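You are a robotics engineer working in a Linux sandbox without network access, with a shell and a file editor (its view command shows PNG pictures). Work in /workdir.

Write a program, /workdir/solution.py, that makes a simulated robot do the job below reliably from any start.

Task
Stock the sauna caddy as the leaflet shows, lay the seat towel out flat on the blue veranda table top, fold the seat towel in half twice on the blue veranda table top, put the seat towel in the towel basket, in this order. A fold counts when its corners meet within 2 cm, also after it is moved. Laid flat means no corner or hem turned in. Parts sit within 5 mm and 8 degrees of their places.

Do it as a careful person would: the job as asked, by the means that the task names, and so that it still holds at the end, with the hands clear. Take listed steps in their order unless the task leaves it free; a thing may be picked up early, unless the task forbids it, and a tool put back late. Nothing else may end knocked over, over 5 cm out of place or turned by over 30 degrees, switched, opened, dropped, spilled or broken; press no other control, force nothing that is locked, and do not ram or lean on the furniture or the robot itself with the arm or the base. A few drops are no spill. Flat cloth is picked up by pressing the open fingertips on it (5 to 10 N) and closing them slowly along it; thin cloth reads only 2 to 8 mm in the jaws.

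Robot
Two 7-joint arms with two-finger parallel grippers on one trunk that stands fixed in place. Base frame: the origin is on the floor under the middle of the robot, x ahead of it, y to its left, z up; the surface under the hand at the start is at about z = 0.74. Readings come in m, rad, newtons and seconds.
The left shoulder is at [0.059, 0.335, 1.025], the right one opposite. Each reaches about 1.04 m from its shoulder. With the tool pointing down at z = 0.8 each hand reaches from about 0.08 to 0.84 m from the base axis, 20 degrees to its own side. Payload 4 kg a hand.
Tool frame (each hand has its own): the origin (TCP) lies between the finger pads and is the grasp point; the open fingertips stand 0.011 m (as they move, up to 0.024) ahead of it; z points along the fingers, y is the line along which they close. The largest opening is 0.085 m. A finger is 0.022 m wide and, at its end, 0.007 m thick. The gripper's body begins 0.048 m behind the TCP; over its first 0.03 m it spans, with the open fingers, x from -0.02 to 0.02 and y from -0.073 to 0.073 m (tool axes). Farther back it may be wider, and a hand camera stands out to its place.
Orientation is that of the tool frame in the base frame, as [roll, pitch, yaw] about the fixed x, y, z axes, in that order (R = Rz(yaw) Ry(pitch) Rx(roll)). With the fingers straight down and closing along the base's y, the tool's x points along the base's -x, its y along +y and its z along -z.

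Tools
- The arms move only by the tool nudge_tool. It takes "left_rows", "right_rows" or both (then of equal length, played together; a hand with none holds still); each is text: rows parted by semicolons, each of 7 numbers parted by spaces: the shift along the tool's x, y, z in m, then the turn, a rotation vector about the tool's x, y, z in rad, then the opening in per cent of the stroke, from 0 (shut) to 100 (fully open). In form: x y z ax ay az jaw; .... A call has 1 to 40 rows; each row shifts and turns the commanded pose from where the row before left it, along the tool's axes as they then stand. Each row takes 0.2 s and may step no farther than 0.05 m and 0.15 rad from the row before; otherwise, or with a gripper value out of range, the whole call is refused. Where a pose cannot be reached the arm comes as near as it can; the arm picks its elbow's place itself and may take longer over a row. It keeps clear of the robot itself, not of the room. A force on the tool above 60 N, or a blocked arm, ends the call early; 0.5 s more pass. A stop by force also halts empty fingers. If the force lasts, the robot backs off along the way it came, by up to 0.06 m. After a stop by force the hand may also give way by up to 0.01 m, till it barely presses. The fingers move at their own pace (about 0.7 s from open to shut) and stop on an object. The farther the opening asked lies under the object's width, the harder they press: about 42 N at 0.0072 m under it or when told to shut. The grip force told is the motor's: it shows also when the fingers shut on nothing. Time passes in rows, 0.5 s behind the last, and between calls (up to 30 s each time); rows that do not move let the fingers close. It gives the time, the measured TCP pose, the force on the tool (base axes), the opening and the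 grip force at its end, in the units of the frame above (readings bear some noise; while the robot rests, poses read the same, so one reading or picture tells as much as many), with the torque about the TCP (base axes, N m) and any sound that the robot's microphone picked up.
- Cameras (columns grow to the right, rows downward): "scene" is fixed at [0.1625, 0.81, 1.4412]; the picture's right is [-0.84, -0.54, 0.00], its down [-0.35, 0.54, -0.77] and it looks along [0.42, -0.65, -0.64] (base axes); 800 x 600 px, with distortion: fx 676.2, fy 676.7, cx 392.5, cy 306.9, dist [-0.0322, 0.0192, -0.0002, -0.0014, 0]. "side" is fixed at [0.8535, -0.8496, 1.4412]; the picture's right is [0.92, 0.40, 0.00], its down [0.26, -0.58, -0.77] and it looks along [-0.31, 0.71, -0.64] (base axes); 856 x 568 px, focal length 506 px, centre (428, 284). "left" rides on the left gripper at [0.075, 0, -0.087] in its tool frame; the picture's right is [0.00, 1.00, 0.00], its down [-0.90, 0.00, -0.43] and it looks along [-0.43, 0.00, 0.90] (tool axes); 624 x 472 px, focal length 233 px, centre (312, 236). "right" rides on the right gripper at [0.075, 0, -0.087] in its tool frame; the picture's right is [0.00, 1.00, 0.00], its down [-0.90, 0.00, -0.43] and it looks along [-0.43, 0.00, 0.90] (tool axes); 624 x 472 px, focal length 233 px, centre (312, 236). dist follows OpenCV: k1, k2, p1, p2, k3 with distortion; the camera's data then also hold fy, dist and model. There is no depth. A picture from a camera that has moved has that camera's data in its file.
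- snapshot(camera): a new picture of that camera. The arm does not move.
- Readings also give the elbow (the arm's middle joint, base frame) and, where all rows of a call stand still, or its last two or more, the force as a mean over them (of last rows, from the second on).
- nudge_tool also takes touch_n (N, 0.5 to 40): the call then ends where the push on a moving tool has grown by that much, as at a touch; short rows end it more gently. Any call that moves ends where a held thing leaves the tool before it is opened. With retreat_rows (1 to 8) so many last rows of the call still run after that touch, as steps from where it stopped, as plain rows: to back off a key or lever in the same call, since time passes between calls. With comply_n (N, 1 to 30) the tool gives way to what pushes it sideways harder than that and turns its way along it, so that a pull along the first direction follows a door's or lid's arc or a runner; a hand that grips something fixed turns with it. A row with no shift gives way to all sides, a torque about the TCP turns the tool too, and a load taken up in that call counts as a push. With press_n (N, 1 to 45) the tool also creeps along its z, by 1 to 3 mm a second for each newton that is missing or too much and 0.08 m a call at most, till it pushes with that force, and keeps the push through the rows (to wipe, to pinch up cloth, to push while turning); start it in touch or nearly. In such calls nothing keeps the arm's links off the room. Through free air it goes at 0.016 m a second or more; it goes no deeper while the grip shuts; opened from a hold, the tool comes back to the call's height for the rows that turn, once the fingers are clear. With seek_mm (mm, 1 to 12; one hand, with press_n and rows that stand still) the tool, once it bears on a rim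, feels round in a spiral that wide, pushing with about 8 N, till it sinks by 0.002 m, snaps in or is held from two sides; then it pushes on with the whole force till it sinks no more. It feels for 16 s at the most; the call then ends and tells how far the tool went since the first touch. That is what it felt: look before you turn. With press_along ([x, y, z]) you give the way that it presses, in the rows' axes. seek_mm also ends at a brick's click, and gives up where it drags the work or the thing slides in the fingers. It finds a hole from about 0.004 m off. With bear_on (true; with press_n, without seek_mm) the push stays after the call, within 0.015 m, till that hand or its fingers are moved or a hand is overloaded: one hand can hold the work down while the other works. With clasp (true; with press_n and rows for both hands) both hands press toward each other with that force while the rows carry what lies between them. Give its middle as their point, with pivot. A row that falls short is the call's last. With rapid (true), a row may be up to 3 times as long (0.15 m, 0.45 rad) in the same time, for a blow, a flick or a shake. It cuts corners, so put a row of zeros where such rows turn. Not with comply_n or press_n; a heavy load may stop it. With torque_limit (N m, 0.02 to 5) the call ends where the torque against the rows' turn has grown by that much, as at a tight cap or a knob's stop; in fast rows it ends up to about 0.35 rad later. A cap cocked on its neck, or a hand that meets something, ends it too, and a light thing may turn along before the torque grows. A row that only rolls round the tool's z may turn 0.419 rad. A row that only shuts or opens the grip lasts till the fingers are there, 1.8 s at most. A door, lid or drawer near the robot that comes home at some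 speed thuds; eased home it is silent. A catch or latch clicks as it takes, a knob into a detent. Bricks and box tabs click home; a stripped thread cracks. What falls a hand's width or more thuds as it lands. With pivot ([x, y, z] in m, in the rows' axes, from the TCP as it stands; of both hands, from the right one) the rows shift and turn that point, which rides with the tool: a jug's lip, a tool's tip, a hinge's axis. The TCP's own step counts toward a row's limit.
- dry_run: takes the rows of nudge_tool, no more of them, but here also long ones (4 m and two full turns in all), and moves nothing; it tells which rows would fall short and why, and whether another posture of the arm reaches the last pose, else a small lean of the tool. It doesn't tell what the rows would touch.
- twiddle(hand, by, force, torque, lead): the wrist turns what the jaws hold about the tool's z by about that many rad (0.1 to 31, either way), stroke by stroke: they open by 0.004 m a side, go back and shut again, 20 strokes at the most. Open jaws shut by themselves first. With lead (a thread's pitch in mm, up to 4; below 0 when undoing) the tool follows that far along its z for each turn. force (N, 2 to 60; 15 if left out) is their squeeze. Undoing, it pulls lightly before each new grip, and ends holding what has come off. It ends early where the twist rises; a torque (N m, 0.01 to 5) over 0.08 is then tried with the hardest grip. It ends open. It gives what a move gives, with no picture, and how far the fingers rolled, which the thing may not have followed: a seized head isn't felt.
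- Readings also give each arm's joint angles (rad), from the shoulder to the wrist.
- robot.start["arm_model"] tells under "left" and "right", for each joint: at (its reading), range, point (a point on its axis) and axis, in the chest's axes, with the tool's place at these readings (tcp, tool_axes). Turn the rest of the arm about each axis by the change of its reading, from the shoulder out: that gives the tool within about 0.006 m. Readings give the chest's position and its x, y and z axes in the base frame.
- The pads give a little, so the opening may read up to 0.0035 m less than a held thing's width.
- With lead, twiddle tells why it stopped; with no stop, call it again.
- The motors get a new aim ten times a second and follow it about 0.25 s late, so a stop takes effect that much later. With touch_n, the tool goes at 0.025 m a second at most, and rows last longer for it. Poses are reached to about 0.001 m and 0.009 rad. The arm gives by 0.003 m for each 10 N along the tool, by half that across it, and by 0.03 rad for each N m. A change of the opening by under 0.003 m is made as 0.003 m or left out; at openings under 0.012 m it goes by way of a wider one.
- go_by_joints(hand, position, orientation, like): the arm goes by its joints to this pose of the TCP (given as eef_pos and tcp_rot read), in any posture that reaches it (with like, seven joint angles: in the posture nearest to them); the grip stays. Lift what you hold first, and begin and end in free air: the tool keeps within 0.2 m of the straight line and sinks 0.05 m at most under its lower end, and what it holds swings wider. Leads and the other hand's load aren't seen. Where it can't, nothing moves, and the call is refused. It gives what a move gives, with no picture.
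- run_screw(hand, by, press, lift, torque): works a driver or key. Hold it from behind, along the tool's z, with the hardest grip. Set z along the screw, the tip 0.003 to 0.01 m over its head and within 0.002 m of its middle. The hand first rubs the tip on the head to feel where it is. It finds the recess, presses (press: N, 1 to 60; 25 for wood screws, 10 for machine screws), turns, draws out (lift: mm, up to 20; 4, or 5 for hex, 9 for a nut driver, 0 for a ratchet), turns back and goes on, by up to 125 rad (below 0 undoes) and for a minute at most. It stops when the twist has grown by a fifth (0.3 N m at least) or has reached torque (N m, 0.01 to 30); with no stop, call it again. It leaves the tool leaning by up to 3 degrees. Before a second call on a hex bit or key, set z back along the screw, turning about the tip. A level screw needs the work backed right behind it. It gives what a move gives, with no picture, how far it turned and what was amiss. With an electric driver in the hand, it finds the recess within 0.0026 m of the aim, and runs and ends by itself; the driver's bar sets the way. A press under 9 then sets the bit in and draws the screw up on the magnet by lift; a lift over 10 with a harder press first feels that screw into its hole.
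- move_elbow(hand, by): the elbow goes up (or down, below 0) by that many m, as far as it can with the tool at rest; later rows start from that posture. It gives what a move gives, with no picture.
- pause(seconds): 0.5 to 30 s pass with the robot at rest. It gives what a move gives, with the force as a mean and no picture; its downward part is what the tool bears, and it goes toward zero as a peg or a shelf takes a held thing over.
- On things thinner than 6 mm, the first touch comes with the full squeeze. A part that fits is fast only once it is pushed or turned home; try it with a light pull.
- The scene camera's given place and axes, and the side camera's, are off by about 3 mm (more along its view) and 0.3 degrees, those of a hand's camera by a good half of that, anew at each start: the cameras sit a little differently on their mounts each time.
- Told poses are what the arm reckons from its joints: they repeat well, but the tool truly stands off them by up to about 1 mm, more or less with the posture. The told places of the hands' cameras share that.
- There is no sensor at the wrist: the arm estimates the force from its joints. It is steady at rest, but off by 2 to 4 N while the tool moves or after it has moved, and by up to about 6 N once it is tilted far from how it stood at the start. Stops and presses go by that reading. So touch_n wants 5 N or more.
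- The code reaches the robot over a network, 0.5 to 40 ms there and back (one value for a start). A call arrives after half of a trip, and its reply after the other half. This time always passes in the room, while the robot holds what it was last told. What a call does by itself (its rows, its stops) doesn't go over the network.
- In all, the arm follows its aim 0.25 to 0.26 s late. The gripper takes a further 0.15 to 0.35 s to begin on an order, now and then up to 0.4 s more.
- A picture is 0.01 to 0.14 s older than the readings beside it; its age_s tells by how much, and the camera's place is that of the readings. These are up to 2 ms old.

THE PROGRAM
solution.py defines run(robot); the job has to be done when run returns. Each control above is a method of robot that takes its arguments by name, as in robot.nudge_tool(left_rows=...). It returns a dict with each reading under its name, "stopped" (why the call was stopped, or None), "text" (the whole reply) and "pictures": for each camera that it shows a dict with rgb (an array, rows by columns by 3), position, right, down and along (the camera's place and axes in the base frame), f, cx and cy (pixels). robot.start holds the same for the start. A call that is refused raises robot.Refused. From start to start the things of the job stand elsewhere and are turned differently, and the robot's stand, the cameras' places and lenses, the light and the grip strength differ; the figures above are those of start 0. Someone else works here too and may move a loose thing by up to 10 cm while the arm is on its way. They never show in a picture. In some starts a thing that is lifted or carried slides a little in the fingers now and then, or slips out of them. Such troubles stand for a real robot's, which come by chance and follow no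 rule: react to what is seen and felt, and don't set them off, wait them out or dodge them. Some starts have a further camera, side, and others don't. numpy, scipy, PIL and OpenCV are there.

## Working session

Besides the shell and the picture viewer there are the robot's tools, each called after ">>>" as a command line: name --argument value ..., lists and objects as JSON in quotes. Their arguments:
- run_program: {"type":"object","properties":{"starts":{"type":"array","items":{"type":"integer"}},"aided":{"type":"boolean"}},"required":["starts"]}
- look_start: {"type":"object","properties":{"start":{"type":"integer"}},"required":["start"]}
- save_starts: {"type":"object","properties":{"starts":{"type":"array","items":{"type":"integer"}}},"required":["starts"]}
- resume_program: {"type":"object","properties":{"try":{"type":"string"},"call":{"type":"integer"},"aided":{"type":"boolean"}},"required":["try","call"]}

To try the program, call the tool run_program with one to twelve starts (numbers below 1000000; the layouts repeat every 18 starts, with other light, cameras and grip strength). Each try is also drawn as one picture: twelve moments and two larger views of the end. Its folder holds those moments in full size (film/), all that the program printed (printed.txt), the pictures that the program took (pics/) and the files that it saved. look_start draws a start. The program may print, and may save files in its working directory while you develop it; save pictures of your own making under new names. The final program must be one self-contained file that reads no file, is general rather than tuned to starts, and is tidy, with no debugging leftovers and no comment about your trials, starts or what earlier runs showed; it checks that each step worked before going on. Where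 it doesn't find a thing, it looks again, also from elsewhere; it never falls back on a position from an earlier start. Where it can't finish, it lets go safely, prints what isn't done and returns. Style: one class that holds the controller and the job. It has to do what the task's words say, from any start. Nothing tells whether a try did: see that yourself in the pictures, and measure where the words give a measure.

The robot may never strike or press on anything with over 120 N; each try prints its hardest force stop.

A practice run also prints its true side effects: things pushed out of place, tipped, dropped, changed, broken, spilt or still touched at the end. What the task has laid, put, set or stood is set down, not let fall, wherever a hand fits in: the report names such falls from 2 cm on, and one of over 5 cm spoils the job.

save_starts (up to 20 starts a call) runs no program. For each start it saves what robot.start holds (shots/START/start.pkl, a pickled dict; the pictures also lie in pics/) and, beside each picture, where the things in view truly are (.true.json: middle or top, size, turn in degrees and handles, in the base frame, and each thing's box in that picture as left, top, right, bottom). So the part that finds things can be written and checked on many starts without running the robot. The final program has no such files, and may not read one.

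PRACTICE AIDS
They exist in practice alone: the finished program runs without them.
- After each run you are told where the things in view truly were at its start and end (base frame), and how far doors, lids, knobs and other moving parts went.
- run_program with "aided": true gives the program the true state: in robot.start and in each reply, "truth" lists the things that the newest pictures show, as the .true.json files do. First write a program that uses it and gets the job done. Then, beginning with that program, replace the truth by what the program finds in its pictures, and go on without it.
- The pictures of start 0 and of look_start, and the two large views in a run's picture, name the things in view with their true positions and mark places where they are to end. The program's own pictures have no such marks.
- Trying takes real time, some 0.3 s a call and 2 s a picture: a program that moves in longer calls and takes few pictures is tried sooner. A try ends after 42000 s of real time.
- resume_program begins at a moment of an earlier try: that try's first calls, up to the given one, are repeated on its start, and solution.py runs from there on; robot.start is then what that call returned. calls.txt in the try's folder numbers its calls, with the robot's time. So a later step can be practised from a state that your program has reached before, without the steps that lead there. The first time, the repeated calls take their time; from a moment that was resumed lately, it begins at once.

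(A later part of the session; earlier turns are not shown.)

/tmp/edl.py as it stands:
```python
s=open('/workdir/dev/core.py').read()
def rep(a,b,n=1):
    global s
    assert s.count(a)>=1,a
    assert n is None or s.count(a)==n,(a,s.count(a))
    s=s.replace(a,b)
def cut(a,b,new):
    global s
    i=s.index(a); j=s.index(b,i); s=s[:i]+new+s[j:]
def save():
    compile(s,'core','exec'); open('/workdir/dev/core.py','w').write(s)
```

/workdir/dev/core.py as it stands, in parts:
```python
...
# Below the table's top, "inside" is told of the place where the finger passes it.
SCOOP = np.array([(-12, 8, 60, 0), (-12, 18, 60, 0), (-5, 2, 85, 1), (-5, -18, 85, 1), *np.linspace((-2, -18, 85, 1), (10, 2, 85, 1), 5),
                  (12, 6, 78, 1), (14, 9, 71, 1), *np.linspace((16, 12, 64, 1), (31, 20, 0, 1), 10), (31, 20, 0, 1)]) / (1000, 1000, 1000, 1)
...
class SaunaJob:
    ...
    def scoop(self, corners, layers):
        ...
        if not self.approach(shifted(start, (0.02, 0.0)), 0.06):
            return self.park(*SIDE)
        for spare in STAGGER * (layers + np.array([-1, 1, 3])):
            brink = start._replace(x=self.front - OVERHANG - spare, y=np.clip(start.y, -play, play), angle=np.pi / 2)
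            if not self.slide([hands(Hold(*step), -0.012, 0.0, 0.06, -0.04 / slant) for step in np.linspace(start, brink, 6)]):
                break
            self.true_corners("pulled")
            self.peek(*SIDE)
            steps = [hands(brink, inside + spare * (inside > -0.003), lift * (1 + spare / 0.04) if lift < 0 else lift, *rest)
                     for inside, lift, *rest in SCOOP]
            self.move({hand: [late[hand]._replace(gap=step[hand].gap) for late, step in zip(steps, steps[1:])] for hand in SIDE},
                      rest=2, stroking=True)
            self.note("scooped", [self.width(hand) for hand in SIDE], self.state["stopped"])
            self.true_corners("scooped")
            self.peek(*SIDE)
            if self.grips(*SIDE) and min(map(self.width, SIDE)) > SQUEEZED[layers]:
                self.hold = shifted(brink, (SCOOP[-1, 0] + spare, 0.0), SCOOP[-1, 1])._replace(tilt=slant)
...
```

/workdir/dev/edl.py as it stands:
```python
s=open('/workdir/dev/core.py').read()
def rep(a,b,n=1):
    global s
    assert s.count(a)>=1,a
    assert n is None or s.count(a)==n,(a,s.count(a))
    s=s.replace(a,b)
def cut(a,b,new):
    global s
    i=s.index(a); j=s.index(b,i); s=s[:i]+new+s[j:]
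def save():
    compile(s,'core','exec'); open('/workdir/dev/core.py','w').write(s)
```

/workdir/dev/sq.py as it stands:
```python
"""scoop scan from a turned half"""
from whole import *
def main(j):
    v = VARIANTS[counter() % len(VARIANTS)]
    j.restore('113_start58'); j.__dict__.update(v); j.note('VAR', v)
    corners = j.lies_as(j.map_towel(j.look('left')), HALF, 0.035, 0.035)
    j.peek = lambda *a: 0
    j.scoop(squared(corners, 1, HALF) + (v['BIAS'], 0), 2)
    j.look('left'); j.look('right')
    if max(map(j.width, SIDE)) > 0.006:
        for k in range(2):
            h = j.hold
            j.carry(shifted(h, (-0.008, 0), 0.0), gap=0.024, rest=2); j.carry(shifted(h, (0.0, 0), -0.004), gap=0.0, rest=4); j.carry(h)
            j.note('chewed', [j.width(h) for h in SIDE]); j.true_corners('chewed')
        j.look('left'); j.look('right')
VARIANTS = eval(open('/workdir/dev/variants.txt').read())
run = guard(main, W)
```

View /workdir/v/a.png

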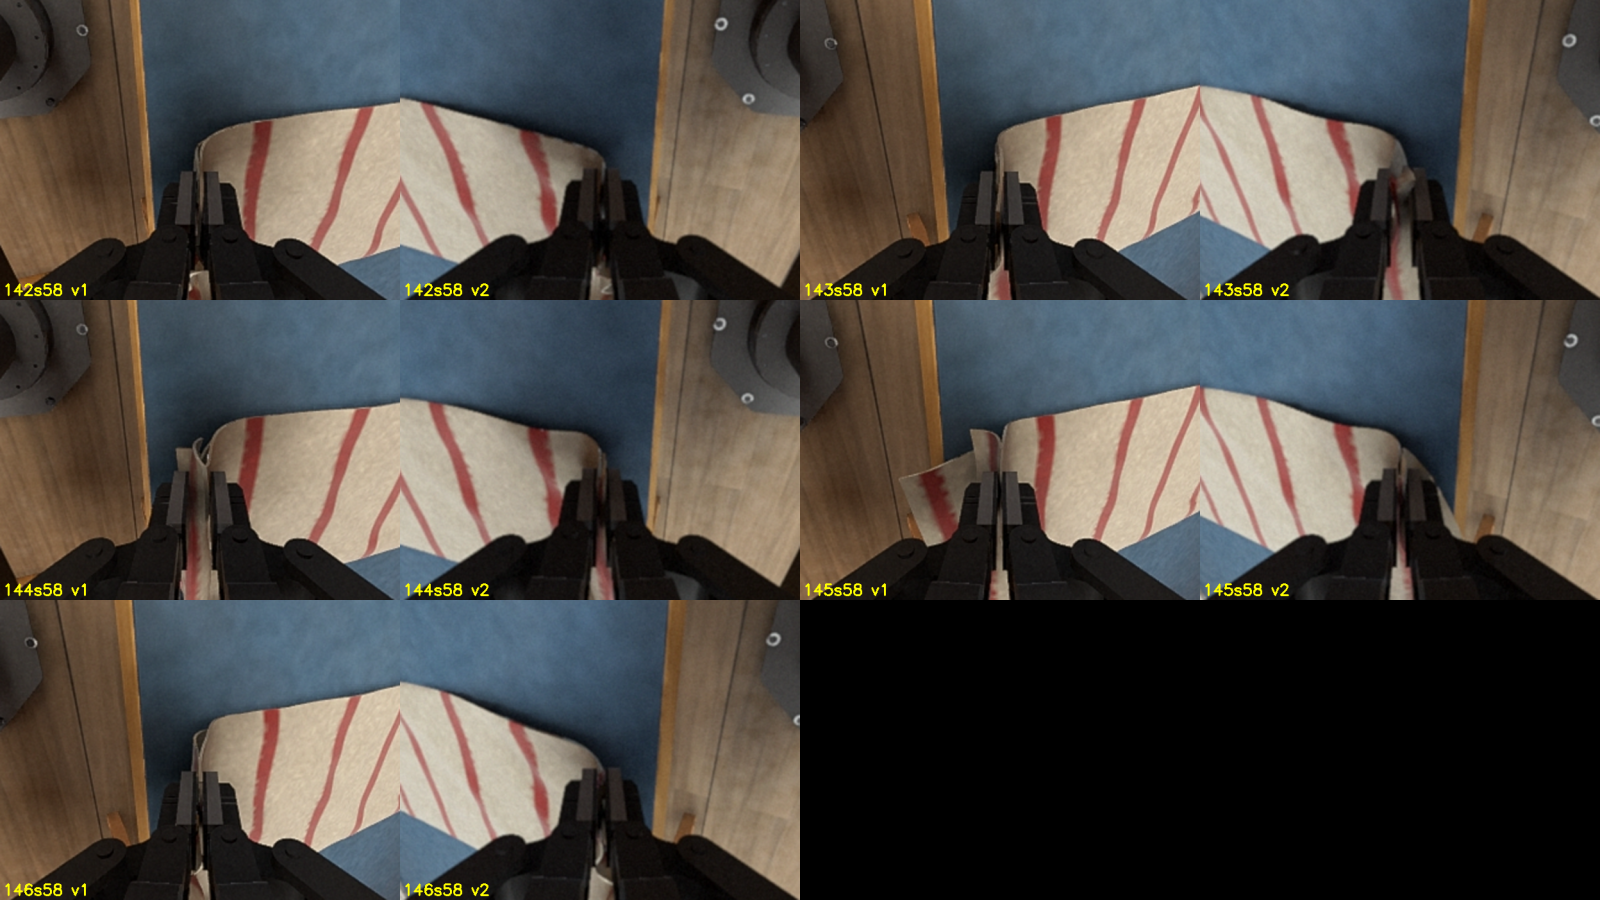

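```bash
cd /workdir/dev; cat > e_.py <<'E'
from edl import *
rep('(-12, 18, 60, 0), (-5, 2, 85, 1), (-5, -18, 85, 1), *np.linspace((-2, -18, 85, 1), (10, 2, 85, 1), 5)', '(-12, 18, 60, 0), (-13, 4, 85, 1), (-14, -18, 85, 1), *np.linspace((-6, -18, 85, 1), (10, 2, 85, 1), 6)')
rep('inside + spare * (inside > -0.003), lift', 'inside + spare * (inside > -0.01), lift')
save()
E
python3 e_.py; echo "[dict(SLANT=.32,BIAS=.008),dict(SLANT=.47,BIAS=.008),dict(SLANT=.47,BIAS=-.005),dict(SLANT=.32,BIAS=-.005)]" > variants.txt; echo 0 > count.txt
```

```text
(no output)
```

>>> resume_program --try "130_start58" --call 266 --aided true

```text
start 58: the program ran to its end; ended at 478 s after 23 calls; force stops 0; side effects: seat towel is still touched; picture: runs/147_start58/film.png
truly, at the start (base frame, m): sauna caddy middle [0.492, 0.472, 0.751], turned 64.0 degrees; brown scent bottle middle [0.674, 0.213, 0.785], turned 88.0 degrees; green scent bottle middle [0.622, 0.141, 0.785], turned -108.0 degrees; grey scent bottle middle [0.534, 0.16, 0.785], turned 113.0 degrees; foot balm pot middle [0.396, 0.123, 0.766], turned 169.0 degrees; round yellow soap middle [0.348, 0.047, 0.758], turned -174.0 degrees; round bath brush middle [0.362, 0.207, 0.773], turned -112.0 degrees; berry cordial can middle [0.523, 0.257, 0.786], turned -95.0 degrees; berry cordial can middle [0.642, 0.049, 0.786], turned -125.0 degrees; seat towel middle [0.446, -0.065, 0.759], its own corners [[0.456, 0.04, 0.741], [0.511, -0.108, 0.741], [0.392, -0.18, 0.742], [0.347, -0.013, 0.756]], 27% lying open; blue veranda table top top [0.62, 0.0, 0.74], turned -90.0 degrees; towel basket top [0.488, -0.379, 0.745], turned -107.0 degrees; towel basket middle [0.488, -0.379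, 0.76], turned -107.0 degrees; sauna caddy leaflet middle [0.845, 0.383, 0.873], turned -89.0 degrees
truly, at the end (base frame, m): sauna caddy middle [0.492, 0.472, 0.751], turned 64.0 degrees; brown scent bottle middle [0.438, 0.459, 0.793], turned 57.0 degrees; green scent bottle middle [0.467, 0.523, 0.793], turned -4.0 degrees; grey scent bottle middle [0.506, 0.426, 0.793], turned 113.0 degrees; foot balm pot middle [0.537, 0.488, 0.774], turned 168.0 degrees; round yellow soap middle [0.576, 0.392, 0.766], turned -174.0 degrees; round bath brush middle [0.606, 0.454, 0.781], turned -112.0 degrees; berry cordial can middle [0.369, 0.492, 0.794], turned -94.0 degrees; berry cordial can middle [0.399, 0.556, 0.794], turned 167.0 degrees; seat towel middle [0.468, 0.002, 0.744], its own corners [[0.283, 0.069, 0.791], [0.677, 0.083, 0.747], [0.681, 0.079, 0.742], [0.287, 0.059, 0.779]], 48% lying open; blue veranda table top top [0.62, 0.0, 0.74], turned -90.0 degrees; towel basket top [0.488, -0.379, 0.745], turned -107.0 degrees; towel basket middle [0.488, -0.379, 0.76], turned -107.0 degrees
```

>>> resume_program --try "130_start58" --call 266 --aided true

```text
start 58: the program ran to its end; ended at 472 s after 13 calls; force stops 0; side effects: seat towel is still touched; picture: runs/148_start58/film.png
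truly, at the start (base frame, m): sauna caddy middle [0.492, 0.472, 0.751], turned 64.0 degrees; brown scent bottle middle [0.674, 0.213, 0.785], turned 88.0 degrees; green scent bottle middle [0.622, 0.141, 0.785], turned -108.0 degrees; grey scent bottle middle [0.534, 0.16, 0.785], turned 113.0 degrees; foot balm pot middle [0.396, 0.123, 0.766], turned 169.0 degrees; round yellow soap middle [0.348, 0.047, 0.758], turned -174.0 degrees; round bath brush middle [0.362, 0.207, 0.773], turned -112.0 degrees; berry cordial can middle [0.523, 0.257, 0.786], turned -95.0 degrees; berry cordial can middle [0.642, 0.049, 0.786], turned -125.0 degrees; seat towel middle [0.446, -0.065, 0.759], its own corners [[0.456, 0.04, 0.741], [0.511, -0.108, 0.741], [0.392, -0.18, 0.742], [0.347, -0.013, 0.756]], 27% lying open; blue veranda table top top [0.62, 0.0, 0.74], turned -90.0 degrees; towel basket top [0.488, -0.379, 0.745], turned -107.0 degrees; towel basket middle [0.488, -0.379, 0.76], turned -107.0 degrees; sauna caddy leaflet middle [0.845, 0.383, 0.873], turned -89.0 degrees
truly, at the end (base frame, m): sauna caddy middle [0.492, 0.472, 0.751], turned 64.0 degrees; brown scent bottle middle [0.438, 0.459, 0.793], turned 57.0 degrees; green scent bottle middle [0.467, 0.523, 0.793], turned -4.0 degrees; grey scent bottle middle [0.506, 0.426, 0.793], turned 113.0 degrees; foot balm pot middle [0.537, 0.488, 0.774], turned 168.0 degrees; round yellow soap middle [0.576, 0.392, 0.766], turned -174.0 degrees; round bath brush middle [0.606, 0.454, 0.781], turned -112.0 degrees; berry cordial can middle [0.369, 0.492, 0.794], turned -94.0 degrees; berry cordial can middle [0.399, 0.556, 0.794], turned 167.0 degrees; seat towel middle [0.468, 0.001, 0.744], its own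 corners [[0.274, 0.07, 0.791], [0.679, 0.079, 0.747], [0.682, 0.076, 0.742], [0.289, 0.055, 0.761]], 48% lying open; blue veranda table top top [0.62, 0.0, 0.74], turned -90.0 degrees; towel basket top [0.488, -0.379, 0.745], turned -107.0 degrees; towel basket middle [0.488, -0.379, 0.76], turned -107.0 degrees
```

>>> resume_program --try "130_start58" --call 266 --aided true

```text
start 58: the program ran to its end; ended at 472 s after 13 calls; force stops 0; side effects: seat towel is still touched; picture: runs/149_start58/film.png
truly, at the start (base frame, m): sauna caddy middle [0.492, 0.472, 0.751], turned 64.0 degrees; brown scent bottle middle [0.674, 0.213, 0.785], turned 88.0 degrees; green scent bottle middle [0.622, 0.141, 0.785], turned -108.0 degrees; grey scent bottle middle [0.534, 0.16, 0.785], turned 113.0 degrees; foot balm pot middle [0.396, 0.123, 0.766], turned 169.0 degrees; round yellow soap middle [0.348, 0.047, 0.758], turned -174.0 degrees; round bath brush middle [0.362, 0.207, 0.773], turned -112.0 degrees; berry cordial can middle [0.523, 0.257, 0.786], turned -95.0 degrees; berry cordial can middle [0.642, 0.049, 0.786], turned -125.0 degrees; seat towel middle [0.446, -0.065, 0.759], its own corners [[0.456, 0.04, 0.741], [0.511, -0.108, 0.741], [0.392, -0.18, 0.742], [0.347, -0.013, 0.756]], 27% lying open; blue veranda table top top [0.62, 0.0, 0.74], turned -90.0 degrees; towel basket top [0.488, -0.379, 0.745], turned -107.0 degrees; towel basket middle [0.488, -0.379, 0.76], turned -107.0 degrees; sauna caddy leaflet middle [0.845, 0.383, 0.873], turned -89.0 degrees
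truly, at the end (base frame, m): sauna caddy middle [0.492, 0.472, 0.751], turned 64.0 degrees; brown scent bottle middle [0.438, 0.459, 0.793], turned 57.0 degrees; green scent bottle middle [0.467, 0.523, 0.793], turned -4.0 degrees; grey scent bottle middle [0.506, 0.426, 0.793], turned 113.0 degrees; foot balm pot middle [0.537, 0.488, 0.774], turned 168.0 degrees; round yellow soap middle [0.576, 0.392, 0.766], turned -174.0 degrees; round bath brush middle [0.606, 0.454, 0.781], turned -112.0 degrees; berry cordial can middle [0.369, 0.492, 0.794], turned -94.0 degrees; berry cordial can middle [0.399, 0.556, 0.794], turned 167.0 degrees; seat towel middle [0.481, 0.002, 0.744], its own corners [[0.281, 0.084, 0.777], [0.692, 0.081, 0.747], [0.696, 0.077, 0.742], [0.285, 0.077, 0.768]], 49% lying open; blue veranda table top top [0.62, 0.0, 0.74], turned -90.0 degrees; towel basket top [0.488, -0.379, 0.745], turned -107.0 degrees; towel basket middle [0.488, -0.379, 0.76], turned -107.0 degrees
```

```bash
cd /workdir; for d in $(ls -d runs/* | tail -3); do echo $d; grep "VAR\|pulled\|scooped\|chewed\|!!\|Error" $d/log.txt | cut -c1-170; done
```

```text
runs/147_start58
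[0 v-1 t442 r0] VAR {'SLANT': 0.32, 'BIAS': 0.008}
[9 v0 t464 r30] C pulled [[246, 75, -4], [679, 83, 6], [682, 80, 1], [254, 73, -9]] 0.755
[10 v0 t470 r49] scooped [0.0104, 0.0029] None
[11 v0 t470 r50] C scooped [[278, 65, 56], [677, 83, 6], [681, 79, 1], [281, 62, 31]] 0.797
[16 v2 t474 r66] chewed [0.0023, 0.0023]
[17 v2 t474 r67] C chewed [[282, 77, 53], [677, 83, 6], [681, 79, 1], [286, 64, 39]] 0.795
[20 v2 t478 r81] chewed [0.0023, 0.0023]
[21 v2 t478 r82] C chewed [[283, 69, 50], [677, 83, 6], [681, 79, 1], [287, 59, 38]] 0.791
runs/148_start58
[0 v-1 t442 r0] VAR {'SLANT': 0.47, 'BIAS': 0.008}
[9 v0 t464 r27] C pulled [[247, 75, -3], [681, 79, 6], [684, 75, 2], [255, 75, -8]] 0.756
[10 v0 t472 r50] scooped [0.0029, 0.0023] None
[11 v0 t472 r51] C scooped [[274, 70, 50], [679, 79, 6], [682, 76, 1], [289, 55, 20]] 0.791
runs/149_start58
[0 v-1 t442 r0] VAR {'SLANT': 0.47, 'BIAS': -0.005}
[9 v0 t464 r26] C pulled [[260, 76, 1], [694, 81, 6], [697, 77, 1], [267, 75, 0]] 0.759
[10 v0 t472 r53] scooped [0.0023, 0.0036] None
[11 v0 t472 r54] C scooped [[281, 84, 36], [692, 81, 6], [696, 77, 1], [285, 77, 27]] 0.781
```

```bash
cd /workdir && cat solution.py && wc -l dev/core.py && ls dev | head -100
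```

```text
import sys; sys.path.insert(0,'/workdir/dev')
from sq import run
1817 dev/core.py
__pycache__
air.py
al.py
all.txt
av.py
both.py
build.py
built.py
by.py
c1.py
c2.py
cc.py
core.py
core_012.py
core_032.py
core_037.py
core_040.py
core_051.py
core_053.py
core_078.py
core_083.py
core_084.py
core_089.py
core_092.py
core_093.py
core_094.py
core_100.py
core_103.py
core_113.py
core_117.py
core_130.py
core_138.py
core_141.py
corn.py
count.txt
cp.py
cr.py
crop.py
cz.py
devjob.py
dr.py
e1.py
e_.py
edl.py
ex.py
f2.py
fake.py
fs.py
ft.py
geo.py
hp.py
hp2.py
hv.py
ir1.py
ir10.py
ir11.py
ir12.py
ir13.py
ir14.py
ir15.py
ir16.py
ir17.py
ir18.py
ir2.py
ir3.py
ir4.py
ir5.py
ir6.py
ir7.py
ir8.py
ir9.py
j1.py
j2.py
last.py
layouts.pkl
lays.py
lf.py
lg
lg.py
lib0.py
lv.py
ly.py
mb.py
mont.py
mv.py
o2.py
part.py
pk.py
ps.py
pt.py
rd.py
res.py
rm.py
rounds.py
sc.py
sc2.py
sidev.py
sim
sl.py
```

```bash
cd /workdir && sed -n 1,520p dev/core.py
```

```text
"""Stock the sauna caddy, then spread the seat towel, fold it twice and put it in its basket."""
import re
from collections import namedtuple
from itertools import product

import cv2
import numpy as np
from scipy.optimize import least_squares
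from scipy.spatial.distance import cdist
from scipy.spatial.transform import Rotation

STEPS = ("stock the caddy", "lay the towel flat", "fold it once", "fold it again", "put it in the basket")
TABLE = 0.74
STROKE = 0.085
UP = np.array([0.0, 0.0, 1.0])
SIDE = {"left": 1.0, "right": -1.0}
OTHER = {"left": "right", "right": "left"}
SHOULDER = {"left": np.array([0.06, 0.335, 1.025]), "right": np.array([0.06, -0.335, 1.025])}
UPPER_ARM, FOREARM = 0.421, 0.314
POSTURE = [-0.2, 0.35, -0.5, 1.45, 0.2, 1.4, 2.4]

# A hand's pose. At yaw 0 the fingers close along y and the camera is on the robot's side;
# pitch leans the fingers away from the camera, roll leans them to the left.
Pose = namedtuple("Pose", "x y z yaw pitch roll gap", defaults=(0.0, 0.0, STROKE))

# Where both hands hold the towel: their middle, the fingertips' height over the table, the direction from the right hand
# to the left one, their distance, how far the fingers lean forward and toward each other, and how much higher the left is.
Hold = namedtuple("Hold", "x y lift angle span tilt splay cant", defaults=(0.0, 0.0, 0.0))

# A round part: its outline as (radius, height) from the foot up, the colour of each stretch of the
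# outline and of the top, the height of the fingertips on it, and its hole in the caddy's axes.
Part = namedtuple("Part", "name outline colours tips hole")
CAN = ((0.024, 0), (0.0265, 0.004), (0.0265, 0.083), (0.024, 0.092))
BOTTLE = ((0.017, 0), (0.017, 0.033), (0.017, 0.055), (0.017, 0.063), (0.0105, 0.074), (0.0115, 0.077), (0.0115, 0.09))
POT = ((0.0205, 0), (0.0205, 0.04), (0.021, 0.041), (0.021, 0.052))
SOAP = ((0.022, 0), (0.023, 0.002), (0.023, 0.034), (0.0215, 0.036))
BRUSH = ((0.0225, 0), (0.0225, 0.015), (0.024, 0.017), (0.024, 0.03), (0.011, 0.037), (0.011, 0.052),
         (0.0155, 0.054), (0.0155, 0.062), (0.012, 0.066))
PARTS = (  # in the leaflet's order
    Part("first can", CAN, (None, "red", None, "metal"), 0.05, (-0.035, 0.12)),
    Part("second can", CAN, (None, "red", None, "metal"), 0.05, (0.035, 0.12)),
    Part("green bottle", BOTTLE, ("green", None, "green", "green", None, "black", "black"), 0.036, (0.035, 0.043)),
    Part("brown bottle", BOTTLE, ("brown", None, "brown", "brown", None, "black", "black"), 0.036, (-0.035, 0.043)),
    Part("balm pot", POT, ("white", None, "blue", "blue"), 0.026, (0.035, -0.034)),
    Part("grey bottle", BOTTLE, ("grey", None, "grey", "grey", None, "black", "black"), 0.036, (-0.035, -0.034)),
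    Part("soap", SOAP, (None, "yellow", None, "yellow"), 0.0215, (-0.035, -0.111)),
    Part("brush", BRUSH, (None,) + ("wood",) * 8, 0.0215, (0.035, -0.111)),
)
CADDY_SIZE = (0.144, 0.32)
CADDY_TOP = TABLE + 0.022
CADDY_FLOOR = TABLE + 0.008
HOLE_PLAY = 0.0015
TALLEST = TABLE + 0.1
CARRY = 0.13  # how high a part is lifted: clear of the others even if it slides down in the fingers
LEAFLET = (0.181, 0.42, 0.265)  # depth, width and height of the leaning sheet
BASKET = (0.275, 0.225, 0.04)
TABLE_DEPTH = 0.69
CROSSBAR = 0.19  # how far forward the bar reaches on which the arms stand
TOWEL = (0.43, 0.33)
HALF = (0.43, 0.165)
QUARTER = (0.215, 0.165)
STRIPE_PITCH = 0.0684
CELL = 0.0015  # the grain of the towel's maps
LEAN = 0.5  # how far the fingers lean forward as they let a pinch go, so that it unfolds outward
LAYER = 0.0024
LIP = 0.021  # how much of a hem stands between the fingers once it is turned up
OVERHANG = 0.013  # how far an edge stands out over the table's to be scooped
STAGGER = 0.0025  # how much shorter each further layer may be
NEAREST = 0.225  # where the table's edge is so near that the hands can only scoop side by side straight ahead
BULGE = {1: 0.002, 2: 0.0065}  # how far the crease of so many layers stands out behind the sheet's middle
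SQUEEZED = {1: 0.0007, 2: 0.0019, 4: 0.0033}  # the least that the jaws read on so many layers
# The ways of the fingertip that scoops an edge up and lets it go: how far inside, how high, the opening, and the share of the full slant.
# Below the table's top, "inside" is told of the place where the finger passes it.
SCOOP = np.array([(-12, 8, 60, 0), (-12, 18, 60, 0), (-13, 4, 85, 1), (-14, -18, 85, 1), *np.linspace((-6, -18, 85, 1), (10, 2, 85, 1), 6),
                  (12, 6, 78, 1), (14, 9, 71, 1), *np.linspace((16, 12, 64, 1), (31, 20, 0, 1), 10), (31, 20, 0, 1)]) / (1000, 1000, 1000, 1)
UNSCOOP = np.array([(21, 8, 0, 1), (12, 8, 30, 1), (0, 8, 30, 0.6), (-12, 8, 30, 0.4), (-12, 14, 60, 0)]) / (1000, 1000, 1000, 1)
# The ways of a held edge, in lengths of the cloth that hangs from it. Up and down in a fold: how far past the crease, and how high.
# A descent: how far from where it hung, how high, and the fingers' lean.
UPSWING = ((-0.8, 0.33), (-0.61, 0.56), (-0.35, 0.73), (-0.05, 0.81), (0.25, 0.8), (0.5, 0.65), (0.72, 0.44))
DOWNSWING = ((0.85, 0.28), (0.96, 0.11), (1.02, 0.02))
DESCENT = ((0, 1.3, 0), (0, 1.0, 0), (0.15, 0.92, 0), (0.45, 0.73, 0.1), (0.75, 0.44, 0.2), (0.95, 0.13, 0.35), (1.04, 0, 0.35))
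LEAVE = ((0.0, 0.0), (0.012, 0.002), (0.025, 0.007), (0.028, 0.03))  # how far ahead and how high a hand goes as it lets an edge go
READY = Hold(0.45, 0.0, 0.25, np.pi / 2, 0.5)
PIN = 0.072  # how far inside a tip the cloth is pinned for ironing
SKIM = 0.004  # how far over the cloth the ironing finger passes
FLAT = 0.01  # how much a flat towel's outline may lack at a corner
PATIENCE = 1500  # seconds after which the towel is not opened anew
SQUARE = np.array([(-0.5, -0.5), (0.5, -0.5), (0.5, 0.5), (-0.5, 0.5)])

# Cloth as seen from above: its outline (counter-clockwise) and area, a map of its red stripes with the
# place of that map's first cell, and whether the picture's border cuts it.
Cloth = namedtuple("Cloth", "outline area origin red cut")

# A hem as a polyline with the cloth on its left, the length of cloth that hangs from it, and how whole it looks.
Hem = namedtuple("Hem", "line drop merit")

# A sheet that is being folded. For the left and the right side: where its near corner lay, where its far corner lies, and
# the length from the fingers to the crease. Then the distance of the hands, and the number of layers.
Flap = namedtuple("Flap", "near far free span layers")

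# The holds of a lay: where the cloth is taken, lifted, drawn down, and left.
Lay = namedtuple("Lay", "grip up down off")

# Colours as the middle and the spread of log(red / green), log(blue / green) and log(brightness).
COLOURS = {
    "table": ((-0.42, 0.26, -0.7), (0.14, 0.09, 0.6)), "black": ((0.06, -0.03, -1.45), (0.14, 0.12, 0.4)),
    "blue": ((-0.42, 0.41, -0.22), (0.15, 0.09, 0.25)), "brown": ((0.37, -0.28, -1.2), (0.14, 0.2, 0.4)),
    "green": ((-0.53, -0.42, -1.1), (0.16, 0.18, 0.45)), "grey": ((-0.02, 0.03, -0.8), (0.09, 0.08, 0.35)),
    "metal": ((0.32, -0.3, -0.55), (0.18, 0.24, 0.35)), "red": ((1.1, 0.27, -0.7), (0.35, 0.16, 0.4)),
    "white": ((0.02, -0.03, -0.45), (0.08, 0.08, 0.45)), "wood": ((0.33, -0.5, -0.3), (0.08, 0.11, 0.4)),
    "yellow": ((0.07, -0.52, -0.2), (0.09, 0.2, 0.3)),
}


def spin(angle):
    """The matrix that turns plane vectors by an angle."""
    c, s = np.cos(angle), np.sin(angle)
    return np.array([[c, -s], [s, c]])


def heading(angle):
    return np.stack([np.cos(angle), np.sin(angle)], -1)


def bearing(vector):
    return np.arctan2(vector[1], vector[0])


def wrap(angle):
    return (angle + np.pi) % (2 * np.pi) - np.pi


def unit(vectors):
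    return vectors / np.maximum(np.linalg.norm(vectors, axis=-1, keepdims=True), 1e-12)


def raised(points, z):
    """Plane points as space points at a height."""
    points = np.asarray(points, float)
    return np.concatenate([points, np.broadcast_to(z, points.shape[:-1])[..., None]], -1)


def tool_axes(pose):
    return Rotation.from_euler("ZYX", [pose.yaw, -pose.pitch, pose.roll]).as_matrix() * [-1, 1, -1]


def row_text(start, poses):
    """The rows that lead a tool from a start (place and axes) through some poses."""
    frames = [start] + [(np.array(pose[:3]), tool_axes(pose)) for pose in poses]
    steps = [np.r_[(place - last_place) @ last_axes, Rotation.from_matrix(last_axes.T @ axes).as_rotvec()]
             for (last_place, last_axes), (place, axes) in zip(frames, frames[1:])]
    return "; ".join(" ".join(f"{value:.5f}" for value in step) + f" {100 * np.clip(pose.gap / STROKE, 0, 1):.1f}"
                     for step, pose in zip(steps, poses))


def tip_reach(gap):
    """How far the fingertips stand ahead of the grasp point."""
    return np.sqrt(0.057 ** 2 - (max(gap, 0.0) / 2 - 0.005) ** 2) - 0.0325


def hand_boxes(gap):
    """The hand as boxes (low corner, high corner) in the tool's axes; the first six are the fingers."""
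    tip, half = tip_reach(gap), max(gap, 0.0) / 2
    finger = [((-0.011, half, tip - 0.042), (0.011, half + 0.015, tip)),
              ((-0.02, half + 0.004, tip - 0.062), (0.02, half + 0.034, tip - 0.04)),
              ((-0.02, 0.0, -0.1), (0.02, 0.058 + half / 3, -0.048))]
    mirrored = [((a[0], -b[1], a[2]), (b[0], -a[1], b[2])) for a, b in finger]
    body = [((-0.058, -0.025, -0.12), (0.0, 0.025, -0.079)), ((-0.04, -0.04, -0.2), (0.04, 0.04, -0.098)),
            ((0.066, -0.016, -0.115), (0.102, 0.016, -0.079)), ((0.0, -0.047, -0.175), (0.082, 0.047, -0.132))]
    return np.array(finger + mirrored + body)


def box_points(boxes, spacing):
    """Points that fill boxes, corners included."""
    clouds = []
    for low, high in boxes:
        ticks = [np.linspace(a, b, 2 + int((b - a) / spacing)) for a, b in zip(low, high)]
        clouds.append(np.stack(np.meshgrid(*ticks), -1).reshape(-1, 3))
    return np.vstack(clouds)


def radius(part):
    return max(r for r, _ in part.outline)


def height(part):
    return part.outline[-1][1]


def project(view, points):
    """Pixels (column, row) of space points."""
    local = (points - view["origin"]) @ view["axes"].T
    return view["centre"] + view["f"] * local[..., :2] / np.maximum(local[..., 2:], 1e-3)


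def sample(image, pixels):
    """An image's values at pixels; zero outside it."""
    flat = np.ascontiguousarray(pixels, np.float32).reshape(-1, 2)
    rows = -(-len(flat) // 1024)
    grid = np.resize(flat, (rows, 1024, 2))
    values = cv2.remap(image, grid, None, cv2.INTER_LINEAR, borderMode=cv2.BORDER_CONSTANT)
    return values.reshape(rows * 1024, -1)[:len(flat)].reshape(pixels.shape[:-1] + image.shape[2:])


def plane_grid(low, high, cell):
    """Plane points whose first index runs along x and whose second along y."""
    return np.stack(np.meshgrid(np.arange(low[0], high[0], cell), np.arange(low[1], high[1], cell), indexing="ij"), -1)


def remounted(view, mount):
    """The view with its camera shifted and turned on its mount."""
    told_origin, told_axes = view["told"]
    return dict(view, origin=told_origin + mount[:3] @ told_axes,
                axes=Rotation.from_rotvec(mount[3:]).as_matrix() @ told_axes)


def image_normals(view, points, tangents):
    """Pixels of points on an edge, and the edge's normals in the picture."""
    pixels = project(view, points)
    along = unit(project(view, points + 1e-4 * tangents) - pixels)
    return pixels, along[:, ::-1] * [-1, 1]


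def caddy_edges():
    """Points on the edges of the caddy's top, and tangents that have the wood on their left."""
    points, tangents = [], []
    corners = np.array([(-1, -1), (1, -1), (1, 1), (-1, 1)]) * CADDY_SIZE / 2
    for a, b in zip(corners, np.roll(corners, -1, 0)):
        shares = np.linspace(0.04, 0.96, int(np.linalg.norm(b - a) / 0.008))[:, None]
        points.append(a + shares * (b - a))
        tangents.append(unit(b - a) + 0 * shares)
    angles = np.linspace(0, 2 * np.pi, 24, endpoint=False)
    for part in PARTS:
        points.append(part.hole + (radius(part) + HOLE_PLAY) * heading(angles))
        tangents.append(heading(angles - np.pi / 2))
    return np.vstack(points), np.vstack(tangents)


def placed(frame, points):
    """Points given in the axes of a frame (x, y, yaw), in the base frame."""
    return frame[:2] + np.asarray(points) @ spin(frame[2]).T


def within(frame, points):
    """Points of the base frame in the axes of a frame."""
    return (np.asarray(points) - frame[:2]) @ spin(frame[2])


def part_contour(part, foot, axis, eye):
    """The edges of a part that show from an eye point: points and tangents."""
    r, h = np.array(part.outline).T
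    toward = eye - foot
    across = toward - axis * (toward @ axis)
    u = unit(across + 1e-9 * np.cross(axis, [0.3, 0.5, 0.8]))
    v = np.cross(axis, u)
    points, tangents = [], []
    angles = np.linspace(0, 2 * np.pi, 40, endpoint=False)[:, None]
    ring, round_ring = np.cos(angles) * u + np.sin(angles) * v, np.cos(angles) * v - np.sin(angles) * u
    slopes = np.arctan2(np.diff(r), np.diff(h))
    for i in range(len(r)):
        if i in (0, len(r) - 1) or slopes[i - 1] - slopes[i] > 0.2:
            points.append(foot + h[i] * axis + r[i] * ring)
            tangents.append(round_ring)
    for i in np.flatnonzero((np.abs(slopes) < 0.05) & (np.diff(h) > 0.005)):
        if np.linalg.norm(across) > r[i]:
            graze = np.arccos(r[i] / np.linalg.norm(across))
            levels = np.arange(h[i] + 0.002, h[i + 1], 0.004)[:, None]
            for angle in (graze, -graze):
                points.append(foot + levels * axis + r[i] * (np.cos(angle) * u + np.sin(angle) * v))
                tangents.append(axis + 0 * levels)
    points, tangents = np.vstack(points), np.vstack(tangents)
    sight = points[:, None] - foot + np.linspace(0.001, 0.1, 50)[:, None] * unit(eye - points)[:, None]
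    level = sight @ axis
    spread = np.linalg.norm(sight - level[..., None] * axis, axis=-1)
    shown = ~np.any(spread < np.interp(level, h, r, left=0, right=0) - 0.0004, axis=1)
    return points[shown], tangents[shown]


def likeness(view, colour):
    """How much each pixel looks like a colour rather than like the table or anything else (0 to 1)."""
    def density(name):
        middle, spread = np.float32(COLOURS[name])
        return np.exp(-0.5 * np.sum(((view["tint"] - middle) / spread) ** 2, axis=-1))

    if colour not in view:
        view[colour] = density(colour) / (density(colour) + density("table") + 0.05)
    return view[colour]


def part_skin(part):
    """Spots on a part: colour, radius, angle from the viewer's side, height, outward and upward normal."""
    spots = [(part.colours[-1], 0.65 * part.outline[-1][0], angle, height(part), 0.0, 1.0) for angle in range(6)]
    for (r0, h0), (r1, h1), colour in zip(part.outline, part.outline[1:], part.colours):
        length = np.hypot(r1 - r0, h1 - h0)
        for share in ((0.5,) if length < 0.02 else (0.2, 0.5, 0.8)) if colour else ():
            spots += [(colour, r0 + share * (r1 - r0), angle, h0 + share * (h1 - h0), (h1 - h0) / length, (r0 - r1) / length)
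                      for angle in (-0.8, 0.0, 0.8)]
    return spots


def colour_match(views, part, feet, axis=UP):
    """How well the pictures show a part's colours where it would be with each of some feet (0 to 1)."""
    total, weights = 0.0, 0.0
    for view in views:
        toward = unit(view["origin"] - feet)
        flank = unit(np.cross(axis, toward))
        face = np.cross(flank, axis)
        for colour, r, angle, h, outward, upward in part_skin(part):
            out = np.cos(angle) * face + np.sin(angle) * flank
            pixels = project(view, feet + r * out + h * axis)
            facing = np.maximum(np.sum((outward * out + upward * axis) * toward, axis=-1) - 0.15, 0)
            weight = facing * sample(view["free"], pixels) * (0.3 if colour in ("black", "metal") else 1.0)
            weight = weight * (sample(view["rgb"], pixels).min(-1) < 0.8)  # glare tells nothing
            total, weights = total + weight * sample(likeness(view, colour), pixels), weights + weight
    return (total + 0.3) / (weights + 1.0)


def bareness(views, points):
    """The share of the pictures in which the table shows at or behind each of some points."""
    pixels = [project(view, points) for view in views]
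    bare = sum(sample(view["free"] * (view["tint"][..., 1] - view["tint"][..., 0] > 0.3), at) for view, at in zip(views, pixels))
    return (bare + 0.03) / (sum(sample(view["free"], at) for view, at in zip(views, pixels)) + 0.1)


def ring_match(views, part, grid, cell):
    """How well the pictures show a part's top and widest rim as circles round each point of a grid."""
    total, weights = 0.0, 0.0
    for r, h in {part.outline[-1], max(part.outline)}:
        patch = plane_grid((-20 * cell,) * 2, (20.5 * cell,) * 2, cell)
        ring = np.exp(-0.5 * ((np.linalg.norm(patch, axis=-1) - r) / (0.6 * cell)) ** 2)
        ring, double = np.float32(ring / ring.sum()), np.float32(2 * np.arctan2(patch[..., 1], patch[..., 0]))
        for view in views:
            pixels = project(view, raised(grid, TABLE + h))
            gx, gy = np.gradient(sample(view["soft"], pixels), axis=(0, 1))
            free = sample(view["free"], pixels)
            scale = free / (np.sum(gx * gx + gy * gy, axis=-1) + 0.03 ** 2)
            total = total + (cv2.filter2D(scale * np.sum(gx * gx - gy * gy, axis=-1), -1, ring * np.cos(double))
                             + cv2.filter2D(scale * np.sum(2 * gx * gy, axis=-1), -1, ring * np.sin(double)))
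            weights = weights + cv2.filter2D(free, -1, ring)
    return total / (weights + 1.0)


def peaks(image, count, spacing):
    """Indices of an image's highest local maxima."""
    image = np.float32(image)
    found = np.argwhere(image == cv2.dilate(image, np.ones((2 * spacing + 1,) * 2, np.uint8)))
    return tuple(found[np.argsort(-image[tuple(found.T)])[:count]].T)


def edge_support(view, points, tangents, shifts):
    """How much of an outline, moved by each of the shifts, lies on the picture's edges, and how much is in view."""
    _, normals = image_normals(view, points, tangents)
    pixels = project(view, points + shifts[:, None])
    gx, gy = sample(view["gx"], pixels), sample(view["gy"], pixels)
    across = np.linalg.norm(gx * normals[:, :1] + gy * normals[:, 1:], axis=-1)
    along = np.linalg.norm(gx * normals[:, 1:] - gy * normals[:, :1], axis=-1)
    strength = np.maximum(across - along, 0)
    free = sample(view["free"], pixels)
    return np.mean(free * strength / (strength + 0.04), axis=1), free.mean(1)


def locate_part(views, part, foot, span, axis=UP):
    """Lay a part's outline on the pictures' edges, up to a span from a foot. Returns foot and support."""
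    for reach, cell in ((span, max(span / 12, 0.001)), (max(span / 10, 0.001), 0.00025)):
        shifts = raised(plane_grid((-reach, -reach), (reach + cell / 2,) * 2, cell).reshape(-1, 2), 0.0)
        on_edges, in_view = np.sum([edge_support(view, *part_contour(part, foot, axis, view["origin"]), shifts)
                                    for view in views], axis=0)
        support = on_edges / np.maximum(in_view, 0.4 * len(views))
        foot = foot + shifts[np.argmax(support)]
    return foot, support.max()


def locate_lying(views, part, middle, angle, span):
    """Lay a lying part's outline on the pictures' edges, either way round. Returns merit, middle and the bearing of its top."""
    fits = []
    for turn in angle + np.add.outer((0.0, np.pi), span * np.linspace(-24, 24, 5)).ravel():
        half = raised(heading(turn), 0.0) * height(part) / 2
        foot, support = locate_part(views, part, middle - half, span, unit(half))
        fits.append((support ** 2 * colour_match(views, part, foot[None], unit(half))[0], foot + half, turn))
    return max(fits, key=lambda fit: fit[0])


def find_lying(views, part, middles):
    """The best fit of a part that lies on its side with its middle near one of some points."""
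    angles = np.arange(0, 2 * np.pi, np.pi / 8)
    match = np.array([colour_match(views, part, middles - axis * height(part) / 2, axis) for axis in raised(heading(angles), 0.0)])
    match, fits = np.maximum(*np.split(match, 2)), []
    for turns in (4, 3, 2):
        near = np.linalg.norm(middles - middles[match.max(0).argmax()], axis=1) < 0.04
        fits += [locate_lying(views, part, middles[np.argmax(match[turn] * near)], angles[turn], 0.008)
                 for turn in np.argsort(-np.max(match * near, axis=1))[:turns]]
        match[:, near] = 0
    return max(fits, key=lambda fit: fit[0])


def astride(part, place, level, yaw, pitch, roll=0.0):
    """The pose in which the fingertips reach just past a point of a part's axis, at a place and a level over the table."""
    pose = Pose(0, 0, 0, yaw, pitch, roll, 2 * radius(part) + 0.012)
    return Pose(*(raised(place, TABLE + level) - (tip_reach(2 * radius(part)) - 0.008) * tool_axes(pose)[:, 2]), *pose[3:])


def rim(corners, count):
    """Points along a flat outline's sides, away from its corners, and directions that lead inward."""
    points, inward = [], []
    for a, b, c in zip(corners, np.roll(corners, -1, 0), np.roll(corners, -2, 0)):
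        shares = np.linspace(0.12, 0.88, count)[:, None]
        points.append(a + shares * (b - a))
        inward.append(unit(c - b) + 0 * shares)
    return np.vstack(points), np.vstack(inward)


def fit_outline(views, shade, corners, low, high):
    """The frame (x, y, yaw) between two bounds in which a light rectangle stands out best, and how well."""
    points, inward = rim(np.array(corners), 6)
    images = [shade(view["soft"]) for view in views]
    for cell in (0.012, 0.004, 0.0015):
        shifts = raised(plane_grid(low, high, cell).reshape(-1, 1, 2), 0.0)
        best = (-1.0, None)
        for yaw in np.arange(low[2], high[2], 5 * cell):
            turn = Rotation.from_rotvec(yaw * UP).as_matrix()
            total, weights = 0.0, 0.0
            for view, image in zip(views, images):
                inner, outer = (project(view, shifts + (points + way * (cell + 0.001) * inward) @ turn.T) for way in (1, -1))
                free = sample(view["free"], inner) * sample(view["free"], outer)
                total = total + np.sum(free * np.tanh(10 * (sample(image, inner) - sample(image, outer))), axis=1)
                weights = weights + free.sum(1)
            merit = total / (weights + 3.0 * len(views))
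            if merit.max() > best[0]:
                best = merit.max(), np.r_[shifts[np.argmax(merit), 0, :2], yaw]
        low, high = (best[1] + way * cell * np.array([1.2, 1.2, 6]) for way in (-1, 1))
    return best[1], best[0]


def find_leaflet(views):
    depth, width, top = LEAFLET
    corners = [(0, -width / 2, TABLE), (depth, -width / 2, TABLE + top), (depth, width / 2, TABLE + top), (0, width / 2, TABLE)]
    return fit_outline(views, lambda soft: soft.min(-1), corners, (0.5, -0.1, -0.4), (0.95, 0.7, 0.4))


def find_basket(views, low=(0.3, -0.65, -0.8), high=(0.8, -0.1, 0.8)):
    corners = np.array([(-0.5, -0.5, 1), (0.5, -0.5, 1), (0.5, 0.5, 1), (-0.5, 0.5, 1)]) * BASKET + TABLE * UP
    return fit_outline(views, lambda soft: soft[..., 0] - 0.5 * soft[..., 2], corners, low, high)


def warmth(view, grid, z=TABLE + 0.003):
    """For the points of a level grid: log(red / blue), log(red / green), red, and whether they are in view."""
    pixels = project(view, raised(grid, z))
    red, green, blue = np.moveaxis(np.log(sample(view["rgb"], pixels) + 0.02), -1, 0)
    return cv2.GaussianBlur(red - blue, (0, 0), 0.8), red - green, np.exp(red), sample(view["free"], pixels) > 0.5


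def table_front(view):
    """The x of the table's front edge, or None if too little of it shows."""
    grid = plane_grid((0.1, -0.4), (0.7, 0.4), 0.003)
    warm, _, _, shown = warmth(view, grid)
    blue = cv2.morphologyEx(np.uint8(shown & (warm < np.percentile(warm[shown], 8) + 0.3)), cv2.MORPH_OPEN, np.ones((9, 9)))
    first = blue.argmax(0)
    edge = grid[first[(first > 3) & shown[first - 3, np.arange(len(first))]], 0, 0]
    return np.percentile(edge, 30) if len(edge) > 40 else None


def sight_edge(view, end, outward, along, z):
    """The end of a cloth's edge, which runs up to it along a way, moved outward or inward to where that edge shows."""
    across = np.arange(-0.035, 0.0351, 0.001)
    warm = warmth(view, end + across[:, None] * outward - np.arange(0.012, 0.04, 0.002)[:, None, None] * along, z)[0]
    table = np.median(warm[:, -4:])
    cloth = np.cumsum((warm > table + 0.5 * max(np.percentile(warm[:, :8], 30) - table, 0.4))[:, ::-1], axis=1) > 0
    return end + (across[0] + 0.001 * np.median(cloth.sum(1) - 0.5)) * outward


def sight_corner(view, corner, aside, z):
    """Where a cloth's far edge meets the edge that faces a way aside, near an expected corner."""
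    ways = np.array([heading(0.0), aside])
    for outward, along in (ways, ways[::-1], ways):
        corner = sight_edge(view, corner, outward, along, z)
    return corner


def map_cloth(view, grid, clear):
    """The largest red-striped thing that lies on the clear part of the blue table, or None."""
    warm, redness, light, shown = warmth(view, grid)
    clear = clear & shown
    table = np.percentile(warm[clear], 20) if clear.any() else 0.0
    other = clear & (warm > table + 0.35)
    if other.sum() < 3000:
        return None
    lit = light > 0.38 * np.percentile(light[other], 95)  # the table is warm too where it lies in deep shadow
    mask = np.uint8(clear & lit & (warm > 0.4 * table + 0.6 * np.median(warm[other & lit])))
    mask = cv2.morphologyEx(cv2.morphologyEx(mask, cv2.MORPH_CLOSE, np.ones((3, 3))), cv2.MORPH_OPEN, np.ones((2, 2)))
    stripes = redness > np.median(redness[other & lit]) + 0.35
    contours = cv2.findContours(mask, cv2.RETR_EXTERNAL, cv2.CHAIN_APPROX_NONE)[0]
    for contour in sorted(contours, key=cv2.contourArea, reverse=True)[:3]:
        mask = cv2.drawContours(np.zeros_like(mask), [contour], 0, 1, cv2.FILLED)
        if np.sum(mask & stripes) > 100:
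            return Cloth(grid[0, 0] + contour[:, 0, ::-1] * CELL, mask.sum() * CELL ** 2, grid[0, 0],
                         np.float32(mask & stripes), np.any(cv2.dilate(mask, np.ones((7, 7))) & ~shown))
    return None


def spaced(outline, step):
    """A closed outline's points at equal steps."""
    closed = np.vstack([outline, outline[:1]])
    way = np.r_[0, np.cumsum(np.linalg.norm(np.diff(closed, axis=0), axis=1))]
    ticks = np.arange(0, way[-1], step)
    return np.stack([np.interp(ticks, way, column) for column in closed.T], -1)


def vertices(outline, play):
    """The corners of the polygon that follows an outline within some play."""
    return cv2.approxPolyDP(np.float32(outline), play, True)[:, 0].astype(float)


def leftward(vector):
    return unit(vector)[..., ::-1] * [-1, 1]


def red_along(cloth, line, depths):
    """For points along a polyline with the cloth on its left: whether red lies at any of some depths inside."""
    length = np.linalg.norm(np.diff(line, axis=0), axis=1).sum()
    probes = spaced(line, 0.002)[:int(length / 0.002) + 1, None] + np.array(depths)[:, None] * leftward(line[-1] - line[0])
```

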